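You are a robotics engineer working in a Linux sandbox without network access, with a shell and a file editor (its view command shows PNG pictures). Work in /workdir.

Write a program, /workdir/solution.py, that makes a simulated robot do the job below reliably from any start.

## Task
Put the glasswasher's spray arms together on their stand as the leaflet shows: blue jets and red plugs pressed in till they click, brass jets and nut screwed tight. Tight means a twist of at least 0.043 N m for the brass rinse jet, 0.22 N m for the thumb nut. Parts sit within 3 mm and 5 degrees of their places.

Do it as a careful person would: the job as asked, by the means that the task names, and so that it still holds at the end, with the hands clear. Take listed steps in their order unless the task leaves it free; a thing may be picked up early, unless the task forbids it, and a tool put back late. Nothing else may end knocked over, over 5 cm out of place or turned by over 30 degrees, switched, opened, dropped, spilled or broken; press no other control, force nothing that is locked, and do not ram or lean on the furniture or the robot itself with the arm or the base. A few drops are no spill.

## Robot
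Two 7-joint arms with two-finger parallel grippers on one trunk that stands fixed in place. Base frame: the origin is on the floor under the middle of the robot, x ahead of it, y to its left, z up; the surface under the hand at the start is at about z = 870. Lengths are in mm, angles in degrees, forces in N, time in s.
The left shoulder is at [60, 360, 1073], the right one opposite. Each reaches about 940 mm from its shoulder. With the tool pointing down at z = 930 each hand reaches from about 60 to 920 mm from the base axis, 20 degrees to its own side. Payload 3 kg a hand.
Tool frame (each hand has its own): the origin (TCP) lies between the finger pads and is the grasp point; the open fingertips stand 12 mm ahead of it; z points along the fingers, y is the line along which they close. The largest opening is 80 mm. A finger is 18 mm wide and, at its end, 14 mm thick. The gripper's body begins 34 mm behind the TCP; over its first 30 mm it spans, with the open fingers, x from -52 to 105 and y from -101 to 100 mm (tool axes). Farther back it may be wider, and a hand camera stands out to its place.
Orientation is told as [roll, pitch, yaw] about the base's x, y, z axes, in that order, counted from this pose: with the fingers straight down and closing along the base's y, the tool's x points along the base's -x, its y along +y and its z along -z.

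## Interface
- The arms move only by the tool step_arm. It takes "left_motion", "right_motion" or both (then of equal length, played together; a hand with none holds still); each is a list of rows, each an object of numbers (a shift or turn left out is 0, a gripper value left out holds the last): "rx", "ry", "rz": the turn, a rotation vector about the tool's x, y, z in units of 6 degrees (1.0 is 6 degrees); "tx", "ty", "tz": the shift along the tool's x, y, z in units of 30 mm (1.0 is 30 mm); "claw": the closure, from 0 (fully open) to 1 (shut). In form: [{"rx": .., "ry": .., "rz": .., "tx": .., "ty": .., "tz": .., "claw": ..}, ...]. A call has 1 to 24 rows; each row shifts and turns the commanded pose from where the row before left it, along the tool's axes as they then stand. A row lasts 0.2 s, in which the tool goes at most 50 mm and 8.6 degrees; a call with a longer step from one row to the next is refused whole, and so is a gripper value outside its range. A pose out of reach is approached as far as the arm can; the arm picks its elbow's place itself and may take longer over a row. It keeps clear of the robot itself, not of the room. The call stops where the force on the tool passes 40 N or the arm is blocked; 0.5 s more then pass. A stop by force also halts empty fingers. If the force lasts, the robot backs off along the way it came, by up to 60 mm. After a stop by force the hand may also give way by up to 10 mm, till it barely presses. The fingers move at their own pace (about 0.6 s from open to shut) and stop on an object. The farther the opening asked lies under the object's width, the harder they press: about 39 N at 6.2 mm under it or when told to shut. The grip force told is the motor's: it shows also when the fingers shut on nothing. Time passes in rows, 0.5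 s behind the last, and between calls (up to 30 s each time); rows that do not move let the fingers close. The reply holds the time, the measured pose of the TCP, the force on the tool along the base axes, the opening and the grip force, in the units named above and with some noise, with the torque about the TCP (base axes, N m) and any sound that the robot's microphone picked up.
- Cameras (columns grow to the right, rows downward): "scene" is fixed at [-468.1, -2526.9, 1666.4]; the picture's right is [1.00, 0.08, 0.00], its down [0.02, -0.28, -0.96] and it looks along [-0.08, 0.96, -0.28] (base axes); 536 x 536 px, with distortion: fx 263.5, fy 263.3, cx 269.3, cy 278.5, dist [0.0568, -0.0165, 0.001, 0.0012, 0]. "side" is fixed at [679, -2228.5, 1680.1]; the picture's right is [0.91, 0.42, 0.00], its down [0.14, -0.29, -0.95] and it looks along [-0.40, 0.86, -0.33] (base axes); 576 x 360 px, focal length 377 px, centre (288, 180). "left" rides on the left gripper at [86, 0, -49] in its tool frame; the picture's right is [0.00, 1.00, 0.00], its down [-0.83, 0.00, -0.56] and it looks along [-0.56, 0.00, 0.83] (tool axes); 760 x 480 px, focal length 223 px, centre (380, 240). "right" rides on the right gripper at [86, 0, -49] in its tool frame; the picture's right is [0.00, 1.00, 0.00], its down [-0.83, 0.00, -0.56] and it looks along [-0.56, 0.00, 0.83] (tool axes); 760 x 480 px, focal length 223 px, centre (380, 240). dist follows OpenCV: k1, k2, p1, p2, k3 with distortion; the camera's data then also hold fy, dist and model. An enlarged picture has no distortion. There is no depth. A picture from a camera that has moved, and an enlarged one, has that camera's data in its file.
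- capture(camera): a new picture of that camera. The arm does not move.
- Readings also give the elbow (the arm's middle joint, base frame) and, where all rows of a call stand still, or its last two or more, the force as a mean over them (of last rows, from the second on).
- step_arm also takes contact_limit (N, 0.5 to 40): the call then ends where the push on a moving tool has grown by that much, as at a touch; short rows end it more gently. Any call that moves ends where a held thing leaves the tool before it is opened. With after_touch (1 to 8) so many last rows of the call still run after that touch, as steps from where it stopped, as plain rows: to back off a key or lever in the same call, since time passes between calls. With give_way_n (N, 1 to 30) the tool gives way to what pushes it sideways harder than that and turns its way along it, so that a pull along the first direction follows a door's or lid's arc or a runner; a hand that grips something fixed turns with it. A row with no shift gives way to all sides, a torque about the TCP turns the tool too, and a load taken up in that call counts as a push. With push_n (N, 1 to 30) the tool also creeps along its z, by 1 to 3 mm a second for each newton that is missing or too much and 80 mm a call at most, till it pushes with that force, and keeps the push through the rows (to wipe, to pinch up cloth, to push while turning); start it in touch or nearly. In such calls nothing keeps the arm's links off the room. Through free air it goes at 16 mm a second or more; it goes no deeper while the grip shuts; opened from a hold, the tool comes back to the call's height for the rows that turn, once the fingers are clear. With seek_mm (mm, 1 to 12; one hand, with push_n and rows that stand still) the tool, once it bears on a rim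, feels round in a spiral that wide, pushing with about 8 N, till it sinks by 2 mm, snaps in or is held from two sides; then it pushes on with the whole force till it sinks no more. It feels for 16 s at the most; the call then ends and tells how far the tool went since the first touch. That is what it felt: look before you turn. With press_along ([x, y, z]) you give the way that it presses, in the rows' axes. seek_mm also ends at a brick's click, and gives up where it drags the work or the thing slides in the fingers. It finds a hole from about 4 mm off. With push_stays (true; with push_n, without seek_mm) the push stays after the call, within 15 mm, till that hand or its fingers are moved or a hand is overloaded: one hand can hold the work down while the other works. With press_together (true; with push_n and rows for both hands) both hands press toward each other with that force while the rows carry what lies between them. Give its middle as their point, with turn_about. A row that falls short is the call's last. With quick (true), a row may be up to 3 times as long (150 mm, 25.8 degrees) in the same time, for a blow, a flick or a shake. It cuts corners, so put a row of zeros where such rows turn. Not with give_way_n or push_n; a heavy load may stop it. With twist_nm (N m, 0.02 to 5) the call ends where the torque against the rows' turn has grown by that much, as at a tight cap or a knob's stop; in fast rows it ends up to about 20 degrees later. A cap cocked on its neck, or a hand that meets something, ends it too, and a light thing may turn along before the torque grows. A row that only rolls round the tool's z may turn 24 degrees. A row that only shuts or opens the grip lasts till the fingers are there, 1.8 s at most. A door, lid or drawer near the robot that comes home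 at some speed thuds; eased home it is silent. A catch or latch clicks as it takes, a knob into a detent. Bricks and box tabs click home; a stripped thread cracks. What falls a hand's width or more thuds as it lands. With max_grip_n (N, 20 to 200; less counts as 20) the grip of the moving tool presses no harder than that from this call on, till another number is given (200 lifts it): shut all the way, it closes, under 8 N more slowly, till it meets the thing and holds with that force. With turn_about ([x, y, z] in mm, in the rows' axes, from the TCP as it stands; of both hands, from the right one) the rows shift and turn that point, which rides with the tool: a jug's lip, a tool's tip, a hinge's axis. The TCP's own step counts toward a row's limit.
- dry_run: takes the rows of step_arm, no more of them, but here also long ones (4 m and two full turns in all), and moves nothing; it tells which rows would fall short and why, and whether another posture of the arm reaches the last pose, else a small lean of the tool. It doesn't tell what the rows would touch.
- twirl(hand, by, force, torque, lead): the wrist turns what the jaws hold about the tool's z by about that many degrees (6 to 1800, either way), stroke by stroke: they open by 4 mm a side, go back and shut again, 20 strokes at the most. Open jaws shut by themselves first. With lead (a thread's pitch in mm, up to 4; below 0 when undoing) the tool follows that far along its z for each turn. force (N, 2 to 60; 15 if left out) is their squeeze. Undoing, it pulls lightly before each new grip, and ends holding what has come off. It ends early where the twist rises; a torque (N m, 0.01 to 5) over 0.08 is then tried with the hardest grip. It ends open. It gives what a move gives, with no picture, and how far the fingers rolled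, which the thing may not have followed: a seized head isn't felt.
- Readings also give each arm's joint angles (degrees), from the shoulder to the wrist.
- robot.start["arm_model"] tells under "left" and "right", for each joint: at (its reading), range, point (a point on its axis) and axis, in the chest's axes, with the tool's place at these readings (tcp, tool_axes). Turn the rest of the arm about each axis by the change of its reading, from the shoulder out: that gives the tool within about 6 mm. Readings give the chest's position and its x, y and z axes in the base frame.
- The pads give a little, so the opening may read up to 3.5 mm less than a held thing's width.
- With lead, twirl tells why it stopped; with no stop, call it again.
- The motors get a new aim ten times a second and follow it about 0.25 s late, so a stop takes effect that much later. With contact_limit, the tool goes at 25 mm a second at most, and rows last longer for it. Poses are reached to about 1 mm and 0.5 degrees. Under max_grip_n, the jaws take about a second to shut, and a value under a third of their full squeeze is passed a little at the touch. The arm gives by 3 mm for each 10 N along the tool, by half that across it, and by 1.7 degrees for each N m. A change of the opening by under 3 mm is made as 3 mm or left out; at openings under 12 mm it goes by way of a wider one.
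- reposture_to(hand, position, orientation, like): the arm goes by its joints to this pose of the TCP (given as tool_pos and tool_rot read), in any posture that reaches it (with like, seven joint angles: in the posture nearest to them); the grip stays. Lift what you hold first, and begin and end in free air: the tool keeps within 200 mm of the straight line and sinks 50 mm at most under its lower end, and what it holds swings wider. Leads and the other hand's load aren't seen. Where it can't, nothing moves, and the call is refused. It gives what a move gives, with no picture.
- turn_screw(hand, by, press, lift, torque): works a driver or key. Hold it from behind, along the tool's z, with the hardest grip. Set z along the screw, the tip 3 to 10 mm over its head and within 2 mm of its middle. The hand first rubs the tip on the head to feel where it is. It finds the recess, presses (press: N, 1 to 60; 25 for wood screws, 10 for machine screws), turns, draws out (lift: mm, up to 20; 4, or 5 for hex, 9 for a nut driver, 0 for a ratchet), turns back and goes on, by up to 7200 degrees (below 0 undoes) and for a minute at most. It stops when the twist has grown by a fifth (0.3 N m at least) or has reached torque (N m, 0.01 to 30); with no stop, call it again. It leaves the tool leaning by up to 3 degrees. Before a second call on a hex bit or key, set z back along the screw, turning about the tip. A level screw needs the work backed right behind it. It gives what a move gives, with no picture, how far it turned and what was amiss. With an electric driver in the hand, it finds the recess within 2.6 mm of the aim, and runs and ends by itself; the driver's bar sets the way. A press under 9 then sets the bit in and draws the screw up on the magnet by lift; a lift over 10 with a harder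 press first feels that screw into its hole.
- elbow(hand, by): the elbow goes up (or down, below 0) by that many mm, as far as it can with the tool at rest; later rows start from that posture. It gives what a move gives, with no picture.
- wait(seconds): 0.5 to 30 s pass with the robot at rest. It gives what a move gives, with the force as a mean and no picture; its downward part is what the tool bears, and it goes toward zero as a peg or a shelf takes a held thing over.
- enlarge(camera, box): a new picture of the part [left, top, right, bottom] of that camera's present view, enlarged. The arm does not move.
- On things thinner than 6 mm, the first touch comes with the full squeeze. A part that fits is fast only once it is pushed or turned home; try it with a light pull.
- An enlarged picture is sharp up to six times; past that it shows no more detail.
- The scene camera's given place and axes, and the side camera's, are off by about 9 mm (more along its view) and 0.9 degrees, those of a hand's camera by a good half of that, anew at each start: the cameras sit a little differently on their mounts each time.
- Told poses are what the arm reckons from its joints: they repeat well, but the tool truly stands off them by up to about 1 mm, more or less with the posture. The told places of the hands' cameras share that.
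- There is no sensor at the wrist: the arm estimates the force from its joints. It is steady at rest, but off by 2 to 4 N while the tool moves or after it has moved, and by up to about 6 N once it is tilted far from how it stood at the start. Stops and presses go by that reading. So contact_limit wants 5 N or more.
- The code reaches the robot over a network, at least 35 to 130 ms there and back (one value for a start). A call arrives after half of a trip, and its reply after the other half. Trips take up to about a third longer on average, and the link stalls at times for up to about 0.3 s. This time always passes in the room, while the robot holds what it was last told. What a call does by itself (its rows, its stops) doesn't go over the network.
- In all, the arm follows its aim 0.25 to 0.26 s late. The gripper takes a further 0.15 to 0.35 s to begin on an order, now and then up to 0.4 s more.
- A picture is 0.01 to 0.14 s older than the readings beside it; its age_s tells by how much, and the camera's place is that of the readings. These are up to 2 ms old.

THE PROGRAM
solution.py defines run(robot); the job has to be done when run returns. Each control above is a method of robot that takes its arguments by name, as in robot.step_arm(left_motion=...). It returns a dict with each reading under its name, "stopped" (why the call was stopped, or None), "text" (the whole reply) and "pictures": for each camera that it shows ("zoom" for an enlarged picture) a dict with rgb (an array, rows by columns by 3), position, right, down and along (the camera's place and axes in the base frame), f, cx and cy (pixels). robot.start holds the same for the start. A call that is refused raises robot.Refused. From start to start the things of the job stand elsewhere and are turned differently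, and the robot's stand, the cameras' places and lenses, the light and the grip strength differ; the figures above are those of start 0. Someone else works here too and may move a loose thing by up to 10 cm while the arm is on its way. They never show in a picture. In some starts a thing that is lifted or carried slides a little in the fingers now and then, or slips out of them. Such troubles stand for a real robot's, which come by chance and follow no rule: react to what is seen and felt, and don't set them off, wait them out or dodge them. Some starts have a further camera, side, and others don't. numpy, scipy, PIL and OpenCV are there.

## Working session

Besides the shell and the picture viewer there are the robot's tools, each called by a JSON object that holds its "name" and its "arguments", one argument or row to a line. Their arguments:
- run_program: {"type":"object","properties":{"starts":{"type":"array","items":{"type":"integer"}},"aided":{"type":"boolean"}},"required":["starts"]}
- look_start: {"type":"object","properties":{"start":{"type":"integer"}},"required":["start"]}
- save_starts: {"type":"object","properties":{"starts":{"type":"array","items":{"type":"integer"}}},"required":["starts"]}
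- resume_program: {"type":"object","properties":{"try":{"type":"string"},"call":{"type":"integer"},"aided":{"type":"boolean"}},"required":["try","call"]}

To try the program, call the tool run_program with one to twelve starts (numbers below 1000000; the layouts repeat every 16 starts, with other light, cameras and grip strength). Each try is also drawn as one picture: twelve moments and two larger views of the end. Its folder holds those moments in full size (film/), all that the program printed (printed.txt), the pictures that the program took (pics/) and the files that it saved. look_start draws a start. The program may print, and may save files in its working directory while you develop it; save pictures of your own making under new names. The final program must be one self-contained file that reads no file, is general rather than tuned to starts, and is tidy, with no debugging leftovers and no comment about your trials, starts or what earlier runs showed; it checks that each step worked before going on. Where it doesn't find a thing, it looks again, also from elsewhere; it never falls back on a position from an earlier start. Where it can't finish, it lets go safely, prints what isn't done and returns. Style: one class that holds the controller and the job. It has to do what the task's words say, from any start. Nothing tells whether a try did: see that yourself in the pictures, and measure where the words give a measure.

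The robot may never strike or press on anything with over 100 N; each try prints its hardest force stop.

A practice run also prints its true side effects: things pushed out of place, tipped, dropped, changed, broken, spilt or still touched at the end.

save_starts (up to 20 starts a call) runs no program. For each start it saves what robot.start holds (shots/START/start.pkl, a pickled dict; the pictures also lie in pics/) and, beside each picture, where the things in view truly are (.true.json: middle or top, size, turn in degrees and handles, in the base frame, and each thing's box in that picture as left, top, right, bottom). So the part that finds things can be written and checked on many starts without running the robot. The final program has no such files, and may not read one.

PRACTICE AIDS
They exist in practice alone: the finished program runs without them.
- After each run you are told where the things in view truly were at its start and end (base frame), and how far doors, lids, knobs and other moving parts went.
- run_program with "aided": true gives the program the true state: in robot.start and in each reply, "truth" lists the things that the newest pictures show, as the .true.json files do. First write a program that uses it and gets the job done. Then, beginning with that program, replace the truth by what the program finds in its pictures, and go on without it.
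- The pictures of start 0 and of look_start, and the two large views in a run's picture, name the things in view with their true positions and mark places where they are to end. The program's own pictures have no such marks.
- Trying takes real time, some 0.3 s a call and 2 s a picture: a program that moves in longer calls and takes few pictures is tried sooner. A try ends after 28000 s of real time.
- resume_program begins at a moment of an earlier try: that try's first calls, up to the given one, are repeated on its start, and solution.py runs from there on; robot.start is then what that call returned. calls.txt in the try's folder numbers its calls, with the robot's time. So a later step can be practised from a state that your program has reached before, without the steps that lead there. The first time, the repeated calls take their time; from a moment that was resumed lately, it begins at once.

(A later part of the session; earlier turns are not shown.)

```bash
cd /workdir && cat src/a_geometry.py
```

```text
"""Assemble the glasswasher's spray arms on their stand, in the order of the leaflet.

The hand cameras find the parts by fitting models of them to the edges in the pictures. Grips and
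paths are planned on a height map of the bench, and each step is checked before the next one.

Lengths are in mm and angles in degrees. The jaws always close level, so a hand's pose is
(x, y, z, pitch, yaw). A body is a record of a model and its 4 x 4 frame.
"""
from functools import partial
from itertools import product
from types import SimpleNamespace as Record

import cv2
import numpy as np
from numpy.linalg import inv, norm
from scipy.spatial.transform import Rotation


# ---------------------------------------------------------------- geometry

def rigid(x=0, y=0, z=0, rx=0, ry=0, rz=0):
    """Frames made of a shift and a rotation vector. The arguments may be arrays."""
    values = np.stack(np.broadcast_arrays(x, y, z, rx, ry, rz), -1).astype(float)
    flat = values.reshape(-1, 6)
    frames = np.tile(np.eye(4), (len(flat), 1, 1))
    frames[:, :3, :3] = Rotation.from_rotvec(flat[:, 3:], degrees=True).as_matrix()
    frames[:, :3, 3] = flat[:, :3]
    return frames.reshape(values.shape[:-1] + (4, 4))


def rotate(frames, vectors):
    return vectors @ np.swapaxes(frames[..., :3, :3], -1, -2)


def carry(frames, points):
    return rotate(frames, points) + frames[..., None, :3, 3]


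def unit(vectors):
    return vectors / (norm(vectors, axis=-1, keepdims=True) + 1e-9)


def dot(a, b):
    return (a * b).sum(-1)


def wrap(angle, period=360):
    return (angle + period / 2) % period - period / 2


def heading(vectors):
    return np.degrees(np.arctan2(vectors[..., 1], vectors[..., 0]))


def tilt(frame):
    """The angle between a frame's z and the vertical."""
    return np.degrees(np.arccos(np.clip(frame[2, 2], -1, 1)))


def span(low, high, step):
    return np.linspace(low, high, max(2, int(np.ceil((high - low) / step)) + 1))


def around(reach, step):
    return np.arange(-round(reach / step), round(reach / step) + 1) * step


def grid(*axes):
    """All combinations of the given values, one row for each axis."""
    return np.array(np.meshgrid(*axes, indexing='ij'), float).reshape(len(axes), -1)


def perimeter(polygon, step):
    corners = np.array(polygon, float)
    return np.vstack([np.linspace(a, b, int(norm(b - a) / step) + 1, endpoint=False)
                      for a, b in zip(corners, np.roll(corners, -1, 0))])


def thin(rows, most):
    return rows[np.linspace(0, len(rows) - 1, min(most, len(rows))).astype(int)]


def tool_frame(poses):
    x, y, z, pitch, yaw = np.moveaxis(np.asarray(poses, float), -1, 0)
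    return rigid(x, y, z, rz=yaw) @ rigid(ry=pitch + 180)


def raised(pose, height):
    return pose + np.array([0, 0, height, 0, 0])


# ---------------------------------------------------------------- models

def circles(profile, step):
    """Points and tangents of the circles about z that pass through the given (r, z)."""
    r, z, angle = np.array([(r, z, angle) for r, z in profile for angle in np.linspace(
        0, 2 * np.pi, int(2 * np.pi * r / step) + 1, endpoint=False)]).T
    return np.c_[r * np.cos(angle), r * np.sin(angle), z, -np.sin(angle), np.cos(angle), 0 * z]


def lathe(profile, x=0, faint=()):
    """A turned solid. Its (r, z) profile runs anticlockwise; faint corners show no edge."""
    profile = np.array(profile, float)
    radius, bottom, top = profile[:, 0].max(), profile[:, 1].min(), profile[:, 1].max()
    section = np.zeros((int((top - bottom + 2) * 10), int((radius + 1) * 10)), np.uint8)
    cv2.fillPoly(section, [np.rint((profile - [0, bottom - 1]) * 10).astype(np.int32)], 1)
    spacing = np.sqrt(radius) / 2.5
    flanks = [(r0 + (r1 - r0) * t, z0 + (z1 - z0) * t, (r1 - r0) / (z1 - z0))
              for (r0, z0), (r1, z1) in zip(profile, profile[1:]) if z1 > z0
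              for t in span(0.15, 0.85, spacing / (z1 - z0))]
    rims = circles([corner for i, corner in enumerate(profile) if corner[0] and i not in faint], spacing)
    return Record(at=np.array([x, 0, 0.0]), profile=profile, radius=radius, bottom=bottom, top=top,
                  section=cv2.erode(section, np.ones((5, 5), np.uint8)) > 0,
                  rims=rims, flanks=np.array(flanks), surface=circles(perimeter(profile, 0.7), 0.7)[:, :3])


def model(lathes=(), blocks=(), lines=(), **traits):
    """A thing made of turned solids, blocks (two corners) and drawn lines (two ends)."""
    faces = [grid(span(low[0], high[0], 0.7), span(low[1], high[1], 0.7), [low[2], high[2]]).T
             for low, high in blocks if lathes]
    marks = [np.r_[a + t * (b - a), unit(b - a)] for a, b in np.array(lines, float) for t in span(0, 1, 0.1)]
    return Record(**traits, lathes=lathes, blocks=np.array(blocks, float), lines=np.reshape(marks, (-1, 6)),
                  surface=np.vstack([np.empty((0, 3))] + [s.surface + s.at for s in lathes] + faces))


def crown(shape, most, solids=slice(None)):
    """The edges round the tops of a model's solids, which show from anywhere above."""
    return thin(np.vstack([s.rims[s.rims[:, 2] == s.top] + np.r_[s.at, 0, 0, 0] for s in shape.lathes[solids]]), most)


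def head_of(kind):
    """A part without its stem, which a socket hides."""
    profile = kind.lathes[0].profile
    return model([lathe([(0, 0), *profile[profile[:, 1] >= 0][1:]])], band=kind.band) if kind.stem else kind


def with_insert(shape, kind, socket):
    """An arm's model with one more jet or plug in it."""
    head = lathe(head_of(kind).lathes[0].profile + [0, kind.seat], socket, faint=(1,))
    return model([*shape.lathes, head], shape.blocks, band=shape.band)


def body(shape, frame):
    return Record(model=shape, frame=frame)


def changed(record, **values):
    return Record(**{**vars(record), **values})


def position(thing):
    return thing.frame[:3, 3]


def middle(part):
    """The middle of the band by which a part is gripped."""
    return position(part) + part.frame[:3, 2] * np.mean(part.model.band)


def askew(part):
    """Tell whether a part neither stands nor lies squarely."""
    return abs(wrap(tilt(part.frame), 90)) > 5


def leaning(tilts, headings):
    """Turns that lean z by each of the tilts toward each of the headings."""
    by, toward = grid(tilts, headings)
    return rigid(rz=toward) @ rigid(ry=by)


def sockets(profile, radii):
    return [lathe(profile, side * radius, faint=(0, 1)) for radius in radii for side in (1, -1)]


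def hub(bore, chamfer, radius, height):
    return lathe([(bore, 0), (radius, 0), (radius, height), (chamfer, height),
                  (bore, height + bore - chamfer)], faint=(0,))


UPRIGHT, INVERTED, LYING = leaning([0], [0]), leaning([180], [0]), leaning([90], range(0, 360, 15))
ANY_STANCE = (UPRIGHT, INVERTED, LYING, leaning((20, 40, 65, 115, 140, 160), range(0, 360, 45)))
EITHER_END_UP = (UPRIGHT, LYING[:12], leaning([22], range(0, 360, 45)))
FLAT = (UPRIGHT, leaning([15], range(0, 360, 90)))
ANY_HEADING = (rigid(rz=np.arange(0, 180, 1.5)),)
ANY_COLOUR = [((0, 0, 0), (360, 1, 9))]


def kind_of(name, lathes, blocks=(), count=1, vivid=True, stances=ANY_STANCE, stem=0, arm=None, proud=0,
            twist=None, **traits):
    """A kind of part.

    colours  ranges of hue (shifted by 30 degrees, so that red does not wrap), saturation and value
    vivid    whether the colour alone gives it away
    least    the likeness from which it counts as found
    band     the heights between which it is gripped
    seat     the height of its origin when it is home, over the board or over its arm's underside
    stem     how far it reaches into its socket; these lie at radii along its arm
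    proud    how far over its seat it rests until it is pressed or screwed home
    slack    how far over that it may be let go
    twist    how it is screwed tight
    """
    return model(lathes, blocks, name=name, count=count, vivid=vivid, stances=stances, stem=stem, arm=arm,
                 proud=proud, twist=twist, radius=lathes[0].radius, **traits)


STAND = model([lathe([(0, 0), (65, 0), (65, 12.8), (61, 16.9), (0, 16.9)]),
               lathe([(0, 16.9), (22, 16.9), (20, 40), (0, 40)]),
               lathe([(0, 40), (8, 40), (8, 107.5), (6.6, 109.4), (3.9, 109.4), (3.9, 125), (2.8, 127.4),
                      (0, 127.4)], faint=(1, 4))],
              name='stand', colours=[((242, 0.35, 0), (262, 0.75, 1.9))], band=(110, 127.4), top=127.4)
RING = kind_of('white ring', [hub(8.5, 9.5, 18, 8)], colours=[((0, 0, 1.6), (360, 0.2, 9))], vivid=False,
               least=0.55, stances=FLAT, band=(0, 8), seat=40, slack=55)
WIDE_ARM = kind_of('wide arm', [hub(8.3, 9.9, 22.9, 22.2)]
                   + sockets([(4.3, 16), (8.5, 16), (8.5, 23.2), (5.3, 23.2), (4.3, 22.3)], (45.5, 75.5, 105.5))
                   + sockets([(6.7, 16), (11, 16), (11, 23.2), (7.6, 23.2), (6.7, 22.3)], (136,)),
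                   [((-151, -14, 0), (-20, 14, 16)), ((20, -14, 0), (151, 14, 16))], colours=ANY_COLOUR,
                   vivid=False, least=0.42, stances=ANY_HEADING, band=(0, 22.2), seat=48, slack=45, lever=121)
BLUE_JET = kind_of('blue jet', [lathe([(0, -6), (3.2, -6), (4.1, -4.9), (4.1, 0), (7.5, 0), (7.5, 10), (4, 13.5),
                                       (0, 13.5)])], count=6,
                   colours=[((236, 0.585, 0.6), (262, 1, 9)), ((236, 0.7, 0.15), (266, 1, 9))], least=0.33,
                   band=(0, 10), seat=23.2, stem=6, arm=WIDE_ARM, radii=(45.5, 75.5, 105.5), proud=1, slack=2.5)
PLUG = kind_of('red plug', [lathe([(0, -6), (5.6, -6), (6.5, -4.9), (6.5, 0), (10.5, 0), (10.5, 8.8), (9, 10.4),
                                   (0, 10.4)])], count=2, colours=[((20, 0.6, 0.5), (41, 1, 9))], least=0.35,
               band=(0, 8.8), seat=23.2, stem=6, arm=WIDE_ARM, radii=(136,), proud=1, slack=2.5)
SLEEVE = kind_of('green sleeve', [hub(8.5, 9.5, 13.5, 22)], colours=[((135, 0.38, 0.1), (195, 1, 9))], least=0.42,
                 stances=EITHER_END_UP, band=(0, 22), seat=70.2, slack=25)
NARROW_ARM = kind_of('narrow arm', [hub(8.5, 10, 17, 16)]
                     + sockets([(4.35, 12), (7.5, 12), (7.5, 18.7), (5, 18.7), (4.35, 18)], (62, 132)),
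                     [((-145, -8, 0), (-15, 8, 12)), ((15, -8, 0), (145, 8, 12))], colours=ANY_COLOUR,
                     vivid=False, least=0.45, stances=ANY_HEADING, band=(0, 16), seat=92.2, slack=8, lever=97)
BRASS_JET = kind_of('brass jet', [lathe([(0, -5.5), (3, -5.5), (4, -4.3), (4, 0), (7.5, 0), (7.5, 10), (4, 13.5),
                                         (0, 13.5)])], count=4, colours=[((42, 0.47, 0.15), (92, 1, 9))], least=0.33,
                    band=(0, 10), seat=18.7, stem=5.5, arm=NARROW_ARM, radii=(62, 132), proud=4, slack=0.2,
                    twist=dict(force=15, torque=0.07, lead=1.25))
WASHER = kind_of('washer', [lathe([(4.5, 0), (14, 0), (14, 3), (4.5, 3)], faint=(0,))],
                 colours=[((0, 0, 0.6), (360, 0.3, 9))], vivid=False, least=0.58, stances=FLAT, band=(0, 3),
                 seat=109.4, slack=6)
NUT = kind_of('thumb nut', [lathe([(4.35, 0), (10.5, 0), (10.5, 6), (17, 6), (17, 18), (4.35, 18)])],
              colours=[((0, 0, 0), (360, 0.5, 0.7))], least=0.24, band=(6, 18), seat=112.4, proud=7.6, slack=4,
              twist=dict(force=20, torque=0.3, lead=1.25))
LEAFLET_ORDER = (RING, WIDE_ARM, BLUE_JET, PLUG, SLEEVE, NARROW_ARM, BRASS_JET, WASHER, NUT)
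ARMS = (WIDE_ARM, NARROW_ARM)

# Blocks on the board as (x from, x to, y from, y to, top), relative to the foot of the stand.
TABLE_TOP, HOLDER_TOP = -8, 9
HOLDERS = ((54, 76, -300, -150), (-1, 21, 150, 260), (54, 76, 150, 260), (-5, 25, 285, 315), (50, 80, 285, 315),
           (-6, 16, -136, -114), (-3, 13, -258, -242))
BOARD = ((-90, 178, -360, 360, 0), *((*holder, HOLDER_TOP) for holder in HOLDERS))
PINS = ((-3, 13, -133, -117, 17), (1, 9, -254, -246, 16))
# The bench round the board holds bottles, cloths and plates. The hands stay over these blocks.
KEEP_OUT = ((185, 700, -900, -325, 285), (270, 700, -900, 900, 55), (330, 700, -900, 900, 260),
            (-250, 700, 440, 900, 30))
LEAFLET_LEAN, LEAFLET_HEIGHT = 31, 268


# ---------------------------------------------------------------- the robot's shape

SIDES = {'left': 1, 'right': -1}
CAMERA_MOUNT = rigid(86, 0, -49, ry=-34.17) @ rigid(rz=90)
PAD_HALF_WIDTH, PAD_TOP, PAD_TIP, FULL_OPENING = 8.75, -5.3, 12.3, 80


def extrusion(polygon, low, high, step, jaw=False):
    """Points of an (x, z) outline drawn out along y. A last column tells how they move with the jaws."""
    points = np.array([(x, y, z, jaw) for x, z in perimeter(polygon, step) for y in span(low, high, step)])
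    return np.vstack([points, points * [1, -1, 1, -1]])


def rectangle(x0, x1, z0, z1):
    return (x0, z0), (x1, z0), (x1, z1), (x0, z1)


FINGERS = np.vstack([
    extrusion(rectangle(-PAD_HALF_WIDTH, PAD_HALF_WIDTH, PAD_TOP, PAD_TIP), 0, 14.2, 2.5, True),
    extrusion(rectangle(-7, 7, -22, -10), 11, 18, 4, True),
    extrusion(rectangle(-8, 8, -34, -20), 12, 25, 4, True)])
HAND = np.vstack([
    extrusion([(-15, -34), (15, -34), (26, -90), (-26, -90)], 0, 88, 9),
    extrusion([(-17, -46), (17, -46), (26, -90), (-26, -90)], 94, 99, 9),
    extrusion(rectangle(-52, -30, -84, -46), 0, 15, 9),
    extrusion([(72, -54), (93, -40), (105, -57), (84, -72)], 0, 18, 9)])


def jaws(opening):
    """The hand as its own camera sees it, with the edges of the pads as lines."""
    inner, half = opening / 2, PAD_HALF_WIDTH
    blocks = [((-9.5, inner - 0.3, -6), (9.5, inner + 15, 13)), ((-11, inner + 6, -34), (11, inner + 28, -5))]
    lines = [((half, inner + 9.4, -4), (half, inner + 9.4, 7)),
             ((1 - half, inner + 8.4, PAD_TOP), (half - 1, inner + 8.4, PAD_TOP)),
             ((-half, inner + 1.5, PAD_TOP), (-half, inner + 7, PAD_TOP)),
             ((half, inner + 3, PAD_TOP), (half, inner + 8, PAD_TOP)),
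             ((half, inner + 2, 9.3), (half, inner + 8, 9.3))]
    blocks, lines = (np.vstack([pairs, np.multiply(pairs, [1, -1, 1])]) for pairs in (blocks, lines))
    return model(blocks=[*blocks, ((-17, -101, -90), (17, 101, -33))]), model(lines=lines)


def posture(hand, poses):
    """The arm with its elbow up: its room to the nearest limit, and points on its wrist and forearm."""
    def across(vectors, axes):
        return unit(vectors - axes * dot(vectors, axes)[..., None])

    frames, shoulder = tool_frame(poses), np.array([60, 360 * SIDES[hand], 1073])
    axis = frames[..., :3, 2]
    flange = frames[..., :3, 3] - 207 * axis
    forearm = unit(flange - shoulder)
    for _ in range(4):
        inward = -across(forearm, axis)
        wrist = flange + 88 * inward
        line, reach = unit(wrist - shoulder), norm(wrist - shoulder, axis=-1)
        bend = np.arccos(np.clip((reach ** 2 + 393 ** 2 - 327 ** 2) / (2 * 393 * reach), -1, 1))[..., None] + 0.21
        forearm = line * np.cos(bend) - across(np.array([0, 0, 1.0]), line) * np.sin(bend)
    hinge, azimuth = np.cross(inward, axis), heading(line)
    joint5 = np.degrees(np.arccos(np.clip(dot(hinge, unit(np.cross(line, [0, 0, 1.0]))), -1, 1)))
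    joint6 = np.degrees(np.arctan2(-dot(forearm, inward), dot(forearm, axis)))
    joint7 = np.degrees(np.arctan2(dot(inward, frames[..., :3, 1]), dot(inward, frames[..., :3, 0])))
    nominal = poses[..., 4] - azimuth
    joint7 = SIDES[hand] * (nominal + wrap(joint7 - nominal))
    room = np.min([708 - reach, reach - 270, 115 - joint5, 2 * (joint6 - 10), joint7 + 197, 107 - joint7], 0)
    centres = ([flange + step * axis for step in (-20, 30, 75)]
               + [wrist + side * hinge - back * forearm for side in (-70, 0, 70) for back in (0, 60)]
               + [wrist - back * forearm for back in (120, 180, 240, 300)])
    return room, np.stack(centres, -2)
```

```bash
cd /workdir && cat src/b_vision.py
```

```text
# ---------------------------------------------------------------- pictures
# Frames are given in the camera's axes here; view.room and view.tool lead there.

def project(view, points):
    return points[..., :2] / np.maximum(points[..., 2:], 1) * view.focal + view.centre


def back_project(view, pixels, level):
    """The points of the room, at this height, that the pixels show."""
    camera = inv(view.room)
    rays = rotate(camera, np.c_[(pixels - view.centre) / view.focal, np.ones(len(pixels))])
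    return camera[:3, 3] + rays * (level - camera[2, 3]) / np.minimum(rays[:, 2:], -0.05)


def sample(image, pixels):
    """The nearest pixels' values; outside the picture, those of its border."""
    column = np.clip(pixels[..., 0] + 0.5, 0, image.shape[1] - 1).astype(int)
    row = np.clip(pixels[..., 1] + 0.5, 0, image.shape[0] - 1).astype(int)
    return image[row, column]


def in_sight(view, points, others):
    """Tell which points lie in the picture and are hidden by none of the other bodies."""
    pixels = project(view, points)
    seen = (points[:, 2] > 20) & ((pixels > 3) & (pixels < np.array(view.soft.shape[1::-1]) - 4)).all(1)
    for other in others:
        back = inv(other.frame)
        index = np.flatnonzero(seen)
        start = carry(back, points[index])
        way, length = unit(back[:3, 3] - start), norm(points[index], axis=1)
        for corners in other.model.blocks:
            hits = (corners[:, None] - start) / (way + 1e-12)
            enter, leave = hits.min(0).max(1), hits.max(0).min(1)
            seen[index[np.minimum(leave, length) > np.maximum(enter, 0) + 0.5]] = False
        for solid in other.model.lathes:
            size = np.hypot(solid.radius, (solid.top - solid.bottom) / 2)
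            offset = solid.at + [0, 0, (solid.top + solid.bottom) / 2] - start
            along = dot(offset, way)
            near = (dot(offset, offset) - along ** 2 < size ** 2) & (along > -size) & (along < length)
            steps = np.maximum(along[near, None] + np.linspace(-size, size, 48), 0)
            x, y, z = np.moveaxis(start[near, None] + way[near, None] * steps[..., None] - solid.at, -1, 0)
            inside = sample(solid.section, np.stack([np.hypot(x, y), z - solid.bottom + 1], -1) * 10)
            seen[index[near][inside.any(1)]] = False
    return seen


def outline(view, shape, frame, others, most=400, streaks=False):
    """The visible edges of a model, as rows of a point and a tangent in the model's own axes.

    With streaks, the lines along its round faces that light and shade follow take their place.
    """
    edges = [shape.lines]
    for solid in shape.lathes:
        eye = inv(frame)[:3, 3] - solid.at
        r, z, slope = solid.flanks.T
        cosine = (r + slope * (eye[2] - z)) / (np.hypot(eye[0], eye[1]) + 1e-6)
        own = [] if streaks else [solid.rims]
        for side in span(-0.8, 0.8, 0.3) if streaks else (1, -1):
            angle = np.arctan2(eye[1], eye[0]) + side * np.arccos(np.clip(cosine, -1, 1))
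            c, s = np.cos(angle), np.sin(angle)
            own.append(np.c_[r * c, r * s, z, slope * c, slope * s, np.ones_like(z)][abs(cosine) < 1])
        edges.append(np.vstack(own) + np.r_[solid.at, 0, 0, 0])
    edges = np.vstack(edges)
    edges = thin(edges[in_sight(view, carry(frame, edges[:, :3]), [])], 2 * most)
    return thin(edges[in_sight(view, carry(frame, edges[:, :3]), [body(shape, frame), *others])], most)


def image_edges(view, edges, frames):
    """Where the edges fall in the picture, and their directions there."""
    points, tangents = carry(frames, edges[:, :3]), rotate(frames, edges[:, 3:])
    return project(view, points), unit(tangents[..., :2] * points[..., 2:] - points[..., :2] * tangents[..., 2:])


def edge_field(view, blur):
    """The direction of the picture's edges at this scale, as a doubled angle of length 0 to 1."""
    blur = 2 ** (round(2 * np.log2(max(blur, 0.7))) / 2)
    if blur not in view.fields:
        smooth = cv2.GaussianBlur(view.soft, (0, 0), 0.6 * blur)
        dx, dy = (cv2.Sobel(smooth, -1, *axis, scale=1 / 8) for axis in ((1, 0), (0, 1)))
        xx, yy, xy = ((a * b).sum(2) for a, b in ((dx, dx), (dy, dy), (dx, dy)))
        field = np.dstack([yy - xx, -2 * xy]) / (xx + yy + 25 / (1 + 0.36 * blur ** 2))[..., None]
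        field = cv2.GaussianBlur(field, (0, 0), 0.6 * blur)
        field[[0, -1]] = field[:, [0, -1]] = 0
        view.fields[blur] = field
    return view.fields[blur]


def agreement(view, edges, frames, blur):
    """How well the picture's edges follow a model's in each of the frames: 1 at best."""
    pixels, ways = image_edges(view, edges, frames)
    field, (c, s) = sample(edge_field(view, blur), pixels), np.moveaxis(ways, -1, 0)
    return (field[..., 0] * (c * c - s * s) + field[..., 1] * 2 * c * s).sum(-1) / max(len(edges), 12)


def colour_mask(view, shape, scale=2):
    """The pixels of a kind's colour, with the gaps that highlights leave at this scale filled in."""
    size = 2 * int(max(1.7 * scale, 3)) + 1
    if (shape.name, size) not in view.masks:
        mask = np.max([cv2.inRange(view.hsv, *colour) for colour in shape.colours], 0)
        mask = cv2.morphologyEx(mask, cv2.MORPH_CLOSE, cv2.getStructuringElement(cv2.MORPH_ELLIPSE, (size, size)))
        view.masks[shape.name, size] = np.pad(mask[1:-1, 1:-1] > 0, 1)
    return view.masks[shape.name, size]


def nearest_edges(view, pixels, normals, window):
    """Search along the normals for the picture's edges; give their places and their strength."""
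    offsets = around(window + 1, 0.5)
    across = np.c_[-normals[:, 1], normals[:, 0]]
    profile = 0
    for side in (-1.5, 0, 1.5):
        spots = (pixels + side * across)[:, None] + normals[:, None] * offsets[:, None]
        profile += cv2.remap(view.soft, spots.astype(np.float32), None, cv2.INTER_LINEAR,
                             borderMode=cv2.BORDER_REPLICATE) / 3
    slope = norm(profile[:, 2:] - profile[:, :-2], axis=2)
    before, here, after, offsets = slope[:, :-2], slope[:, 1:-1], slope[:, 2:], offsets[2:-2]
    peaks = here * ((here > before) & (here >= after))
    best = np.arange(len(pixels)), np.argmax(peaks * np.exp(-1.5 * (offsets / window) ** 2), 1)
    a, b, c = before[best], here[best], after[best]
    offset = offsets[best[1]] + 0.5 * np.clip((a - c) / (2 * (a - 2 * b + c) - 1e-6), -0.5, 0.5)
    return pixels + normals * offset[:, None], np.clip((peaks[best] - 3) / 10, 0, 1)


def sighting(view, shape, place, others):
    """A model in a picture. place gives its frame from the values that are to be found."""
    return Record(view=view, model=shape, place=place, others=others)


def edges_of(seen, values, most=400):
    return outline(seen.view, seen.model, seen.place(values), seen.others, most)


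def pixels_per_mm(seen, edges, values):
    return seen.view.focal / np.median(carry(seen.place(values), edges[:, :3])[:, 2])


def best_of(seen, guess, trials, tolerance):
    """Of the trial values (columns) near a guess, those that agree best with the picture."""
    edges = edges_of(seen, guess, 100)
    if not len(edges):
        return guess
    blur = tolerance * pixels_per_mm(seen, edges, guess)
    return trials[:, agreement(seen.view, edges, seen.place(trials), blur).argmax()]


def fit(sightings, guess, spread, start=None, windows=(7, 5, 3.5, 2.5)):
    """The values that lay the models' edges on the pictures', held to the guess within spread."""
    guess = np.array(guess, float)
    values = guess if start is None else start
    stiffness = 4 / np.array(spread, float) ** 2
    nudges = np.c_[np.zeros(len(guess)), 0.01 * np.eye(len(guess))]
    for window in windows:
        matches = []
        for seen in sightings:
            edges = edges_of(seen, values)
            if len(edges):
                pixels, ways = image_edges(seen.view, edges, seen.place(values))
                normals = ways[:, ::-1] * [1, -1]
                matches.append((seen, edges[:, :3], normals, *nearest_edges(seen.view, pixels, normals, window)))
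        for _ in range(3):
            curvature, gradient = np.diag(stiffness), stiffness * (values - guess)
            for seen, points, normals, targets, strength in matches:
                pixels = project(seen.view, carry(seen.place(values[:, None] + nudges), points))
                errors = dot(pixels - targets, normals)
                slopes = (errors[1:] - errors[0]) / 0.01
                weighted = slopes * strength / (1 + (3 * errors[0] / window) ** 2)
                curvature, gradient = curvature + weighted @ slopes.T, gradient + weighted @ errors[0]
            values = values - np.linalg.solve(curvature, gradient)
    return values


def quality(seen, values):
    """The share of a model's visible edges that the picture shows at their place."""
    edges = edges_of(seen, values)
    return agreement(seen.view, edges, seen.place(values), 0.15 * pixels_per_mm(seen, edges, values)) if len(edges) else 0


# ---------------------------------------------------------------- finding parts
# From here on a part's frame is given in the axes of the room, or of the tool while it is held.

def refit(view, axes, part, others, spread, trials=None, tolerance=1.5):
    """Shift and turn a part about its middle till it fits a view. Gives it anew, with a score."""
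    pivot = rigid(*middle(part))
    seen = sighting(view, part.model, lambda v: axes @ pivot @ rigid(*v) @ inv(pivot) @ part.frame, others)
    values = np.zeros(6) if trials is None else best_of(seen, np.zeros(6), trials, tolerance)
    scale = view.focal / max((axes @ pivot)[2, 3], 20)
    values = fit([seen], np.zeros(6), spread, values, np.clip(scale * np.array([2, 1.2, 0.7, 0.4]), 2, 12))
    return changed(part, frame=inv(axes) @ seen.place(values), score=quality(seen, values))


def surest(parts):
    return max(parts, key=lambda part: part.score, default=None)


def track(view, axes, part, others, spread, trials, tolerance):
    """Refit a part both from where it was and from the best of the trials. The better fit counts."""
    return surest(refit(view, axes, part, others, spread, *search) for search in ((), (trials, tolerance)))


def scale_at(view, frame):
    return view.focal / max((view.room @ frame)[2, 3], 20)


def coverage(view, part, shifts):
    """How well a part's silhouette covers the patch of its colour under each shift: about 1 at best."""
    points = carry(view.room @ part.frame, part.model.surface)
    centre, scale = points.mean(0), scale_at(view, part.frame)
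    cells = np.rint(project(view, centre + 0.92 * (points - centre)) / (0.8 * scale))
    cells = np.unique(cells @ [1, 1j]).view(float).reshape(-1, 2) * 0.8 * scale
    moves = project(view, centre + rotate(view.room, shifts)) - project(view, centre)
    hits = (2.0 * sample(colour_mask(view, part.kind, scale), cells + moves[:, None]) - 0.9).sum(1)
    return np.maximum(hits, 0) * unit(centre)[2] ** 2 / (6 * part.kind.radius ** 2)


def streakiness(view, part):
    """How well light and shade follow a part's round faces: 0 to 2."""
    frame = view.room @ part.frame
    return 1 + agreement(view, outline(view, part.model, frame, [], 100, True), frame, 0.3 * scale_at(view, part.frame))


def evidence(view, part, others):
    """The length of the picture's edges that a part accounts for, in lengths of its circumference."""
    frame, scale = view.room @ part.frame, scale_at(view, part.frame)
    edges = outline(view, part.model, frame, others)
    cells = np.rint(image_edges(view, edges, frame)[0] / (1.5 * scale))
    edges = edges[np.unique(cells @ [1, 1j], return_index=True)[1]]
    return max(agreement(view, edges, frame, 0.15 * scale), 0) * len(edges) / (5 * part.kind.radius)


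def first_guesses(view, kind, stances, point, reach):
    """The likeliest few of these stances, each shifted to where it suits the view best."""
    pixel, scale = project(view, carry(view.room, point[None])), scale_at(view, rigid(*point))
    shifts = back_project(view, pixel + scale * grid(*[around(reach, 1.25)] * 2).T, point[2]) - point
    shape, moves, guesses = head_of(kind) if stances is UPRIGHT else kind, rigid(*shifts.T), []
    for stance in stances:
        part = Record(kind=kind, model=shape, frame=rigid(*point) @ stance @ rigid(z=-np.mean(kind.band)),
                      fitted=False, stagings=0)
        edges = outline(view, shape, view.room @ part.frame, [], 70) if kind.vivid else crown(kind, 70)
        scores = agreement(view, edges, view.room @ moves @ part.frame, scale)
        if kind.vivid:
            scores = (1 + scores) * coverage(view, part, shifts)
        part.frame = moves[scores.argmax()] @ part.frame
        part.score = scores.max() * (streakiness(view, part) if kind.vivid else 1)
        guesses.append(part)
    return sorted(guesses, key=lambda part: -part.score)[:5 if kind.vivid else 2]


def likeness(view, part, others):
    """How surely a view shows a part just so."""
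    if part.kind.vivid:
        return 0.5 * np.sqrt(evidence(view, part, others)) * coverage(view, part, np.zeros((1, 3)))[0] * streakiness(view, part)
    tops = carry(view.room @ part.frame, crown(part.model, 70)[:, :3] * [0.9, 0.9, 1] + [0, 0, 0.5])
    shown = in_sight(view, tops, others) & sample(colour_mask(view, part.kind), project(view, tops))
    return part.score * shown.mean() ** 0.3
```

```bash
cd /workdir && cat src/c_control.py
```

```text
# ---------------------------------------------------------------- the job

VIEWPOINTS = (20, 215, 0), (-170, 200, 0), (20, 330, -90), (-30, 60, 50), (-20, 0, -90)
HOVER = 45
EYE_HEIGHT = 60
RELEASE = 8
DETOUR = 10
PATIENCE = 10
PAD_GIVE = 1.2
WORK_HEADING = 90
MAP_CORNER, MAP_SHAPE = np.array([0, -800]), (1600, 1250)
LINK_UNDERSIDE = np.array([(0, 0, -52)] + [(40 * np.cos(a), 40 * np.sin(a), -36) for a in np.arange(8) * np.pi / 4])


def height(relief, points):
    return sample(relief, points[..., :2] - MAP_CORNER)


def headroom(relief, points):
    return (points[..., 2] - height(relief, points)).min(-1)


def stamp_blocks(relief, blocks, origin):
    for x0, x1, y0, y1, top in blocks:
        (c0, r0), (c1, r1) = np.rint(np.maximum(origin[:2] + [[x0, y0], [x1, y1]] - MAP_CORNER, 0)).astype(int)
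        relief[r0:r1 + 1, c0:c1 + 1] = np.maximum(relief[r0:r1 + 1, c0:c1 + 1], origin[2] + top)


def stamp_points(relief, points):
    column, row = np.clip(np.rint(points[:, :2] - MAP_CORNER), 0, np.array(MAP_SHAPE[::-1]) - 1).astype(int).T
    np.maximum.at(relief, (row, column), points[:, 2].astype(np.float32))


def spread_jaws(points, opening):
    """The hand's points in the tool's axes at these openings."""
    return points[:, :3] + points[:, 3:] * [0, 0.5, 0] * np.asarray(opening)[..., None, None]


def motion_rows(frames):
    """The rows of step_arm that lead from each frame to the next."""
    steps = inv(frames[:-1]) @ frames[1:]
    values = np.c_[steps[:, :3, 3] / 30, Rotation.from_matrix(steps[:, :3, :3]).as_rotvec(degrees=True) / 6]
    return [dict(zip(('tx', 'ty', 'tz', 'rx', 'ry', 'rz'), row)) for row in values.tolist()]


def side_of(y):
    return 'left' if y > 0 else 'right'


def cheapest(plans):
    return min((plan for plan in plans if plan and plan.cost < np.inf), key=lambda plan: plan.cost, default=None)


def centre_of(part):
    solid = part.kind.lathes[0]
    return position(part) + part.frame[:3, 2] * (solid.top + solid.bottom) / 2


def purchase(part, poses):
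    """How well the pads would cover a part's band from these poses: 0 to 1."""
    low, high = part.kind.band
    band = position(part) + span(low, high, (high - low) / 10)[:, None] * part.frame[:3, 2]
    x, _, z = np.moveaxis(carry(inv(tool_frame(poses)), band), -1, 0)
    inside = np.min([PAD_HALF_WIDTH - abs(x), z - PAD_TOP, PAD_TIP - z], 0)
    return np.minimum(np.clip(inside / min(2.5, (high - low) / 4), 0, 1).mean(-1) * max((high - low) / 13, 1), 1)


def upright_pitch(held):
    """The pitch of the hand at which the part that it holds stands upright."""
    return np.degrees(np.arctan2(held.frame[0, 2], -held.frame[2, 2]))


def gripped(grip):
    """The part as a grip will hold it, centred and squared by the jaws."""
    part = changed(grip.part, frame=inv(tool_frame(grip.pose)) @ grip.part.frame)
    axis, centre = part.frame[:3, 2], centre_of(part)
    turn = np.degrees(np.cross(axis, unit(axis * ([0, 1, 0] if abs(axis[1]) > 0.7 else [1, 0, 1]))))
    flip = 180 * (part.kind.stances is EITHER_END_UP and axis[2] > 0)
    frame = rigid(*centre * [1, 0, 1], ry=flip) @ rigid(0, 0, 0, *turn) @ rigid(*-centre) @ part.frame
    return changed(part, model=part.kind, frame=frame, hand=grip.hand, width=grip.width, square=grip.square,
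                   socket=None, misses=0)


class Job:
    """Controls the robot and does the job. A step that goes wrong raises RuntimeError."""

    def __init__(self, robot):
        self.robot = robot
        self.readings = dict(robot.start)
        self.yaws = {hand: robot.start[hand + '_tool_rot'][2] for hand in SIDES}
        self.mounts = {hand: CAMERA_MOUNT for hand in SIDES}  # how the cameras sit on the hands
        self.offsets = {hand: np.zeros(3) for hand in SIDES}  # what brings the two arms' readings together
        self.whites = {hand: np.median(robot.start['pictures'][hand]['rgb'], (0, 1)) * 0.6 for hand in SIDES}
        self.bench = self.stand = self.leaflet = self.map = None
        self.calibrated = self.finished = False
        self.parts = []  # on the bench or on the stand
        self.held = None  # the part in the jaws
        self.pending = None  # the part that is in its place, but not yet found to be home
        self.done = []  # the kinds of the parts that are home
        self.dead_ends = []  # poses at which something went wrong
        self.phantoms = []  # places at which a closer look showed no part

    # ------------------------------------------------------------ controls and readings

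    def command(self, name, **arguments):
        try:
            reply = getattr(self.robot, name)(**arguments)
        except self.robot.Refused as refusal:
            raise RuntimeError(f'{name} was refused: {refusal}') from refusal
        self.readings.update(reply)
        return reply

    def pose(self, hand):
        _, pitch, yaw = self.readings[hand + '_tool_rot']
        return np.r_[self.readings[hand + '_tool_pos'] + self.offsets[hand], pitch,
                     self.yaws[hand] + wrap(yaw - self.yaws[hand])]

    def tool(self, hand):
        return tool_frame(self.pose(hand)) @ rigid(rx=-self.readings[hand + '_tool_rot'][0])

    def camera(self, hand):
        return self.tool(hand) @ self.mounts[hand]

    def opening(self, hand):
        return self.readings[hand + '_gripper_width']

    def joints(self, hand):
        return self.readings[hand + '_joint angles']

    def set_jaws(self, hand, opening):
        self.command('step_arm', **{hand + '_motion': [{'claw': float(np.clip(1 - opening / FULL_OPENING, 0, 1))}]})

    def glide(self, hand, *stops, step=40.0, **limits):
        """Move in straight lines through the stops. Gives the last reply, which may tell of a stop."""
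        poses = [self.pose(hand)]
        for stop in stops:
            change = stop - poses[-1]
            count = int(max(norm(change[:3]) / step, norm(change[3:]) / 8)) + 1
            poses += list(np.linspace(poses[-1], stop, count + 1)[1:])
        last = norm((poses[-1] - poses[-2])[:3])
        if last > 8:
            poses.insert(-1, poses[-1] + (poses[-2] - poses[-1]) * 3 / last)
        rows = motion_rows(np.array([self.tool(hand), *tool_frame(poses[1:])]))
        for first in range(0, len(rows), 24):
            reply = self.command('step_arm', **{hand + '_motion': rows[first:first + 24]}, **limits)
            yaws = np.array(poses[first:first + 25])[:, 4]
            self.yaws[hand] = yaws[abs(wrap(yaws - self.readings[hand + '_tool_rot'][2])).argmin()]
            if reply['stopped']:
                break
        return reply

    def move(self, hand, *stops, **options):
        """Glide, and make sure that the hand got there."""
        stopped = self.glide(hand, *stops, **options)['stopped']
        if stopped or norm(self.pose(hand) - stops[-1]) > 4:
            self.dead_ends.append(stops[-1])
            raise RuntimeError(f'the {hand} hand did not get through: {stopped or "out of reach"}')

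    # ------------------------------------------------------------ the height map

    def furniture(self):
        """The heights of what loose parts may rest on."""
        relief = np.full(MAP_SHAPE, self.bench[2] + TABLE_TOP, np.float32)
        stamp_blocks(relief, BOARD, self.stand)
        stamp_points(relief, STAND.surface + self.stand)
        return relief

    def chart(self, target=None):
        """Draw up the heights of everything but the part to be gripped, with margins of three widths."""
        relief = self.furniture()
        ground = cv2.erode(relief, np.ones((3, 3)))
        tops = ground.copy()
        stamp_blocks(relief, PINS, self.stand)
        stamp_blocks(relief, KEEP_OUT, self.bench)
        low, high = self.leaflet.model.blocks[0]
        stamp_points(relief, carry(self.leaflet.frame, grid([0], span(low[1], high[1], 0.7),
                                                            span(0, high[2], 1.3)).T))
        for part in self.parts:
            points = part.model.surface
            if part is target:
                points = points[norm(points[:, :2], axis=1) > part.kind.radius + 0.5]
            for heights in (relief, tops)[:1 + part.fitted]:
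                stamp_points(heights, carry(part.frame, points))
        close, near, wide = (cv2.dilate(relief, np.ones((size, size))) for size in (3, 11, 29))
        self.map = Record(ground=ground, tops=tops, close=close, near=near, wide=wide)

    def finger_room(self, poses, opening):
        return headroom(self.map.close, carry(tool_frame(poses), spread_jaws(FINGERS, opening))) - 0.7

    def hand_room(self, poses, opening):
        return headroom(self.map.near, carry(tool_frame(poses), spread_jaws(HAND, opening))) - 3

    def arm_room(self, hand, poses):
        """The room to the arm's limits; below zero also where the wrist or forearm would touch."""
        room, centres = posture(hand, poses)
        points = (centres[..., None, :] + LINK_UNDERSIDE).reshape(*room.shape, -1, 3)
        return np.minimum(room, 5 * (headroom(self.map.wide, points) - 3))

    def in_view(self, poses, target, hover):
        """Tell whether the camera, that much over these poses, has a free line to the target."""
        cameras = (tool_frame(poses) @ CAMERA_MOUNT)[:, :3, 3] + [0, 0, hover]
        line = target + unit(cameras - target)[:, None] * span(24, 100, 4)[:, None]
        return headroom(self.map.close, line) > 0

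    def shortfall(self, poses, *openings):
        """How much higher these poses must be for the hand to touch nothing at any of the openings."""
        rooms = [self.finger_room(poses, opening) for opening in openings]
        return -np.min([*rooms, self.hand_room(poses, openings[-1])], 0)

    def rate(self, hand, poses, hover):
        """The poses with their yaw wound to suit this arm, and what speaks against each.

        That is little room for the arm, there or that much higher, reaching across, or an earlier failure.
        """
        side = SIDES[hand]
        easy = heading(poses[:, :2] - [60, 360 * side]) - 45 * side
        poses = np.c_[poses[:, :4], easy + wrap(poses[:, 4] - easy)]
        room = np.minimum(self.arm_room(hand, poses), self.arm_room(hand, raised(poses, hover)))
        cost = (0.25 * np.maximum(30 - room, 0) + 0.01 * np.maximum(-side * poses[:, 1], 0)
                + 0.01 * abs(poses[:, 4] - easy - 30 * side) + 0.03 * abs(poses[:, 3]))
        failures = sum(norm((poses - pose) * [1, 1, 0, 2, 1], axis=1) < 25 for pose in self.dead_ends)
        return poses, np.where((room > 0) & (failures < 4), cost + 15 * failures, np.inf)

    # ------------------------------------------------------------ paths

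    def path(self, hand, stops, relief):
        """Poses that take the wrist straight from stop to stop and the hand over the relief, or None."""
        poses = [stops[0]]
        for ends in map(np.array, zip(stops, stops[1:])):
            change, axes = ends[1] - ends[0], tool_frame(ends)[:, :3, 2]
            count = 4 * (int(max(norm(change[:2]) / 36, norm(change[3:]) / 7.5)) + 1) + 1
            leg = np.linspace(*ends, count)
            leg[:, :2] += 207 * (tool_frame(leg)[:, :3, 2] - np.linspace(*axes, count))[:, :2]
            poses += list(leg[1:])
        poses = np.array(poses)
        points = [spread_jaws(np.vstack([FINGERS[::3], HAND]), self.opening(hand))]
        if self.held and self.held.hand == hand:
            points.append(carry(self.held.frame, thin(self.held.model.surface, 600)))
        links = (posture(hand, poses)[1][:, :, None] + LINK_UNDERSIDE).reshape(len(poses), -1, 3)
        needed = poses[:, 2] - np.minimum(headroom(relief, carry(tool_frame(poses), np.vstack(points))) - 14,
                                          headroom(self.map.wide, links) - 3)
        needed[[0, -1]] = np.maximum(needed[[0, -1]], poses[[0, -1], 2])
        levels = np.array([needed[max(i - 3, 0):i + 4].max() for i in range(0, len(poses), 4)])
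        for _ in range(300):
            levels[1:-1] = np.maximum(levels[1:-1], (levels[:-2] + levels[2:]) / 2)
        poses = np.c_[poses[::4, :2], levels, poses[::4, 3:]]
        if levels.max() > self.bench[2] + 380 or self.arm_room(hand, poses).min() < min(
                self.arm_room(hand, stops[0]), 0) - 8:
            return None
        return np.array([poses[0], *poses, poses[-1], stops[-1]])

    def find_path(self, hand, goal):
        """The direct path or a detour nearer the shoulder that the arm can follow, with a wide berth if possible."""
        def drawn_in(pose):
            inward = unit([60, 360 * SIDES[hand]] - pose[:2])
            return pose + np.r_[90 * inward, 0, 0, 0]

        start = self.pose(hand)
        upright = (drawn_in(start) + drawn_in(goal)) / 2 * [1, 1, 1, 0, 1]
        detours = ([], [upright], [drawn_in(start)], [drawn_in(goal)], [drawn_in(start), drawn_in(goal)],
                   [drawn_in(start), upright, drawn_in(goal)])
        for relief, detour in product((self.map.wide, self.map.near), detours):
            path = self.path(hand, [start, *detour, goal], relief)
            if path is not None:
                rows = motion_rows(np.array([self.tool(hand), *tool_frame(thin(path[1:], 24))]))
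                if not any('fall short' in key for key in self.command('dry_run', **{hand + '_motion': rows})):
                    return path
        return None

    def rest_pose(self, hand):
        return np.array([380, 430 * SIDES[hand], self.bench[2] + 290, 0, 0])

    def travel(self, hand, goal):
        """Take a hand to a pose over the bench, with the other one out of the way."""
        for other in SIDES:
            if other != hand:
                self.rest(other)
        path = self.find_path(hand, goal)
        if path is None and abs(self.joints(hand)[2]) + abs(self.joints(hand)[4]) > 90:
            self.unwind(hand)
            path = self.find_path(hand, goal)
        if path is None:
            self.dead_ends.append(goal)
            raise RuntimeError(f'no free path for the {hand} hand')
        self.move(hand, *path)
        if abs(self.joints(hand)[2]) > 40:
            self.command('elbow', hand=hand, by=200)

    def rest(self, hand):
        """Park a hand beside the work, with its arm in a plain posture."""
        goal = self.rest_pose(hand)
        if norm(self.pose(hand) - goal) > 10:
            path = self.find_path(hand, goal)
            if path is None or self.glide(hand, *path)['stopped'] or abs(self.joints(hand)[2]) > 50:
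                self.unwind(hand)

    def unwind(self, hand):
        """Rise clear of the work and go by the joints to the rest pose, in the posture of the start."""
        goal = self.rest_pose(hand)
        self.glide(hand, raised(self.pose(hand), max(goal[2] - 40 - self.pose(hand)[2], 0)))
        self.command('reposture_to', hand=hand, position=goal[:3].tolist(), orientation=[0, 0, 0],
                     like=list(self.robot.start[hand + '_joint angles']))
        self.yaws[hand] = 0
```

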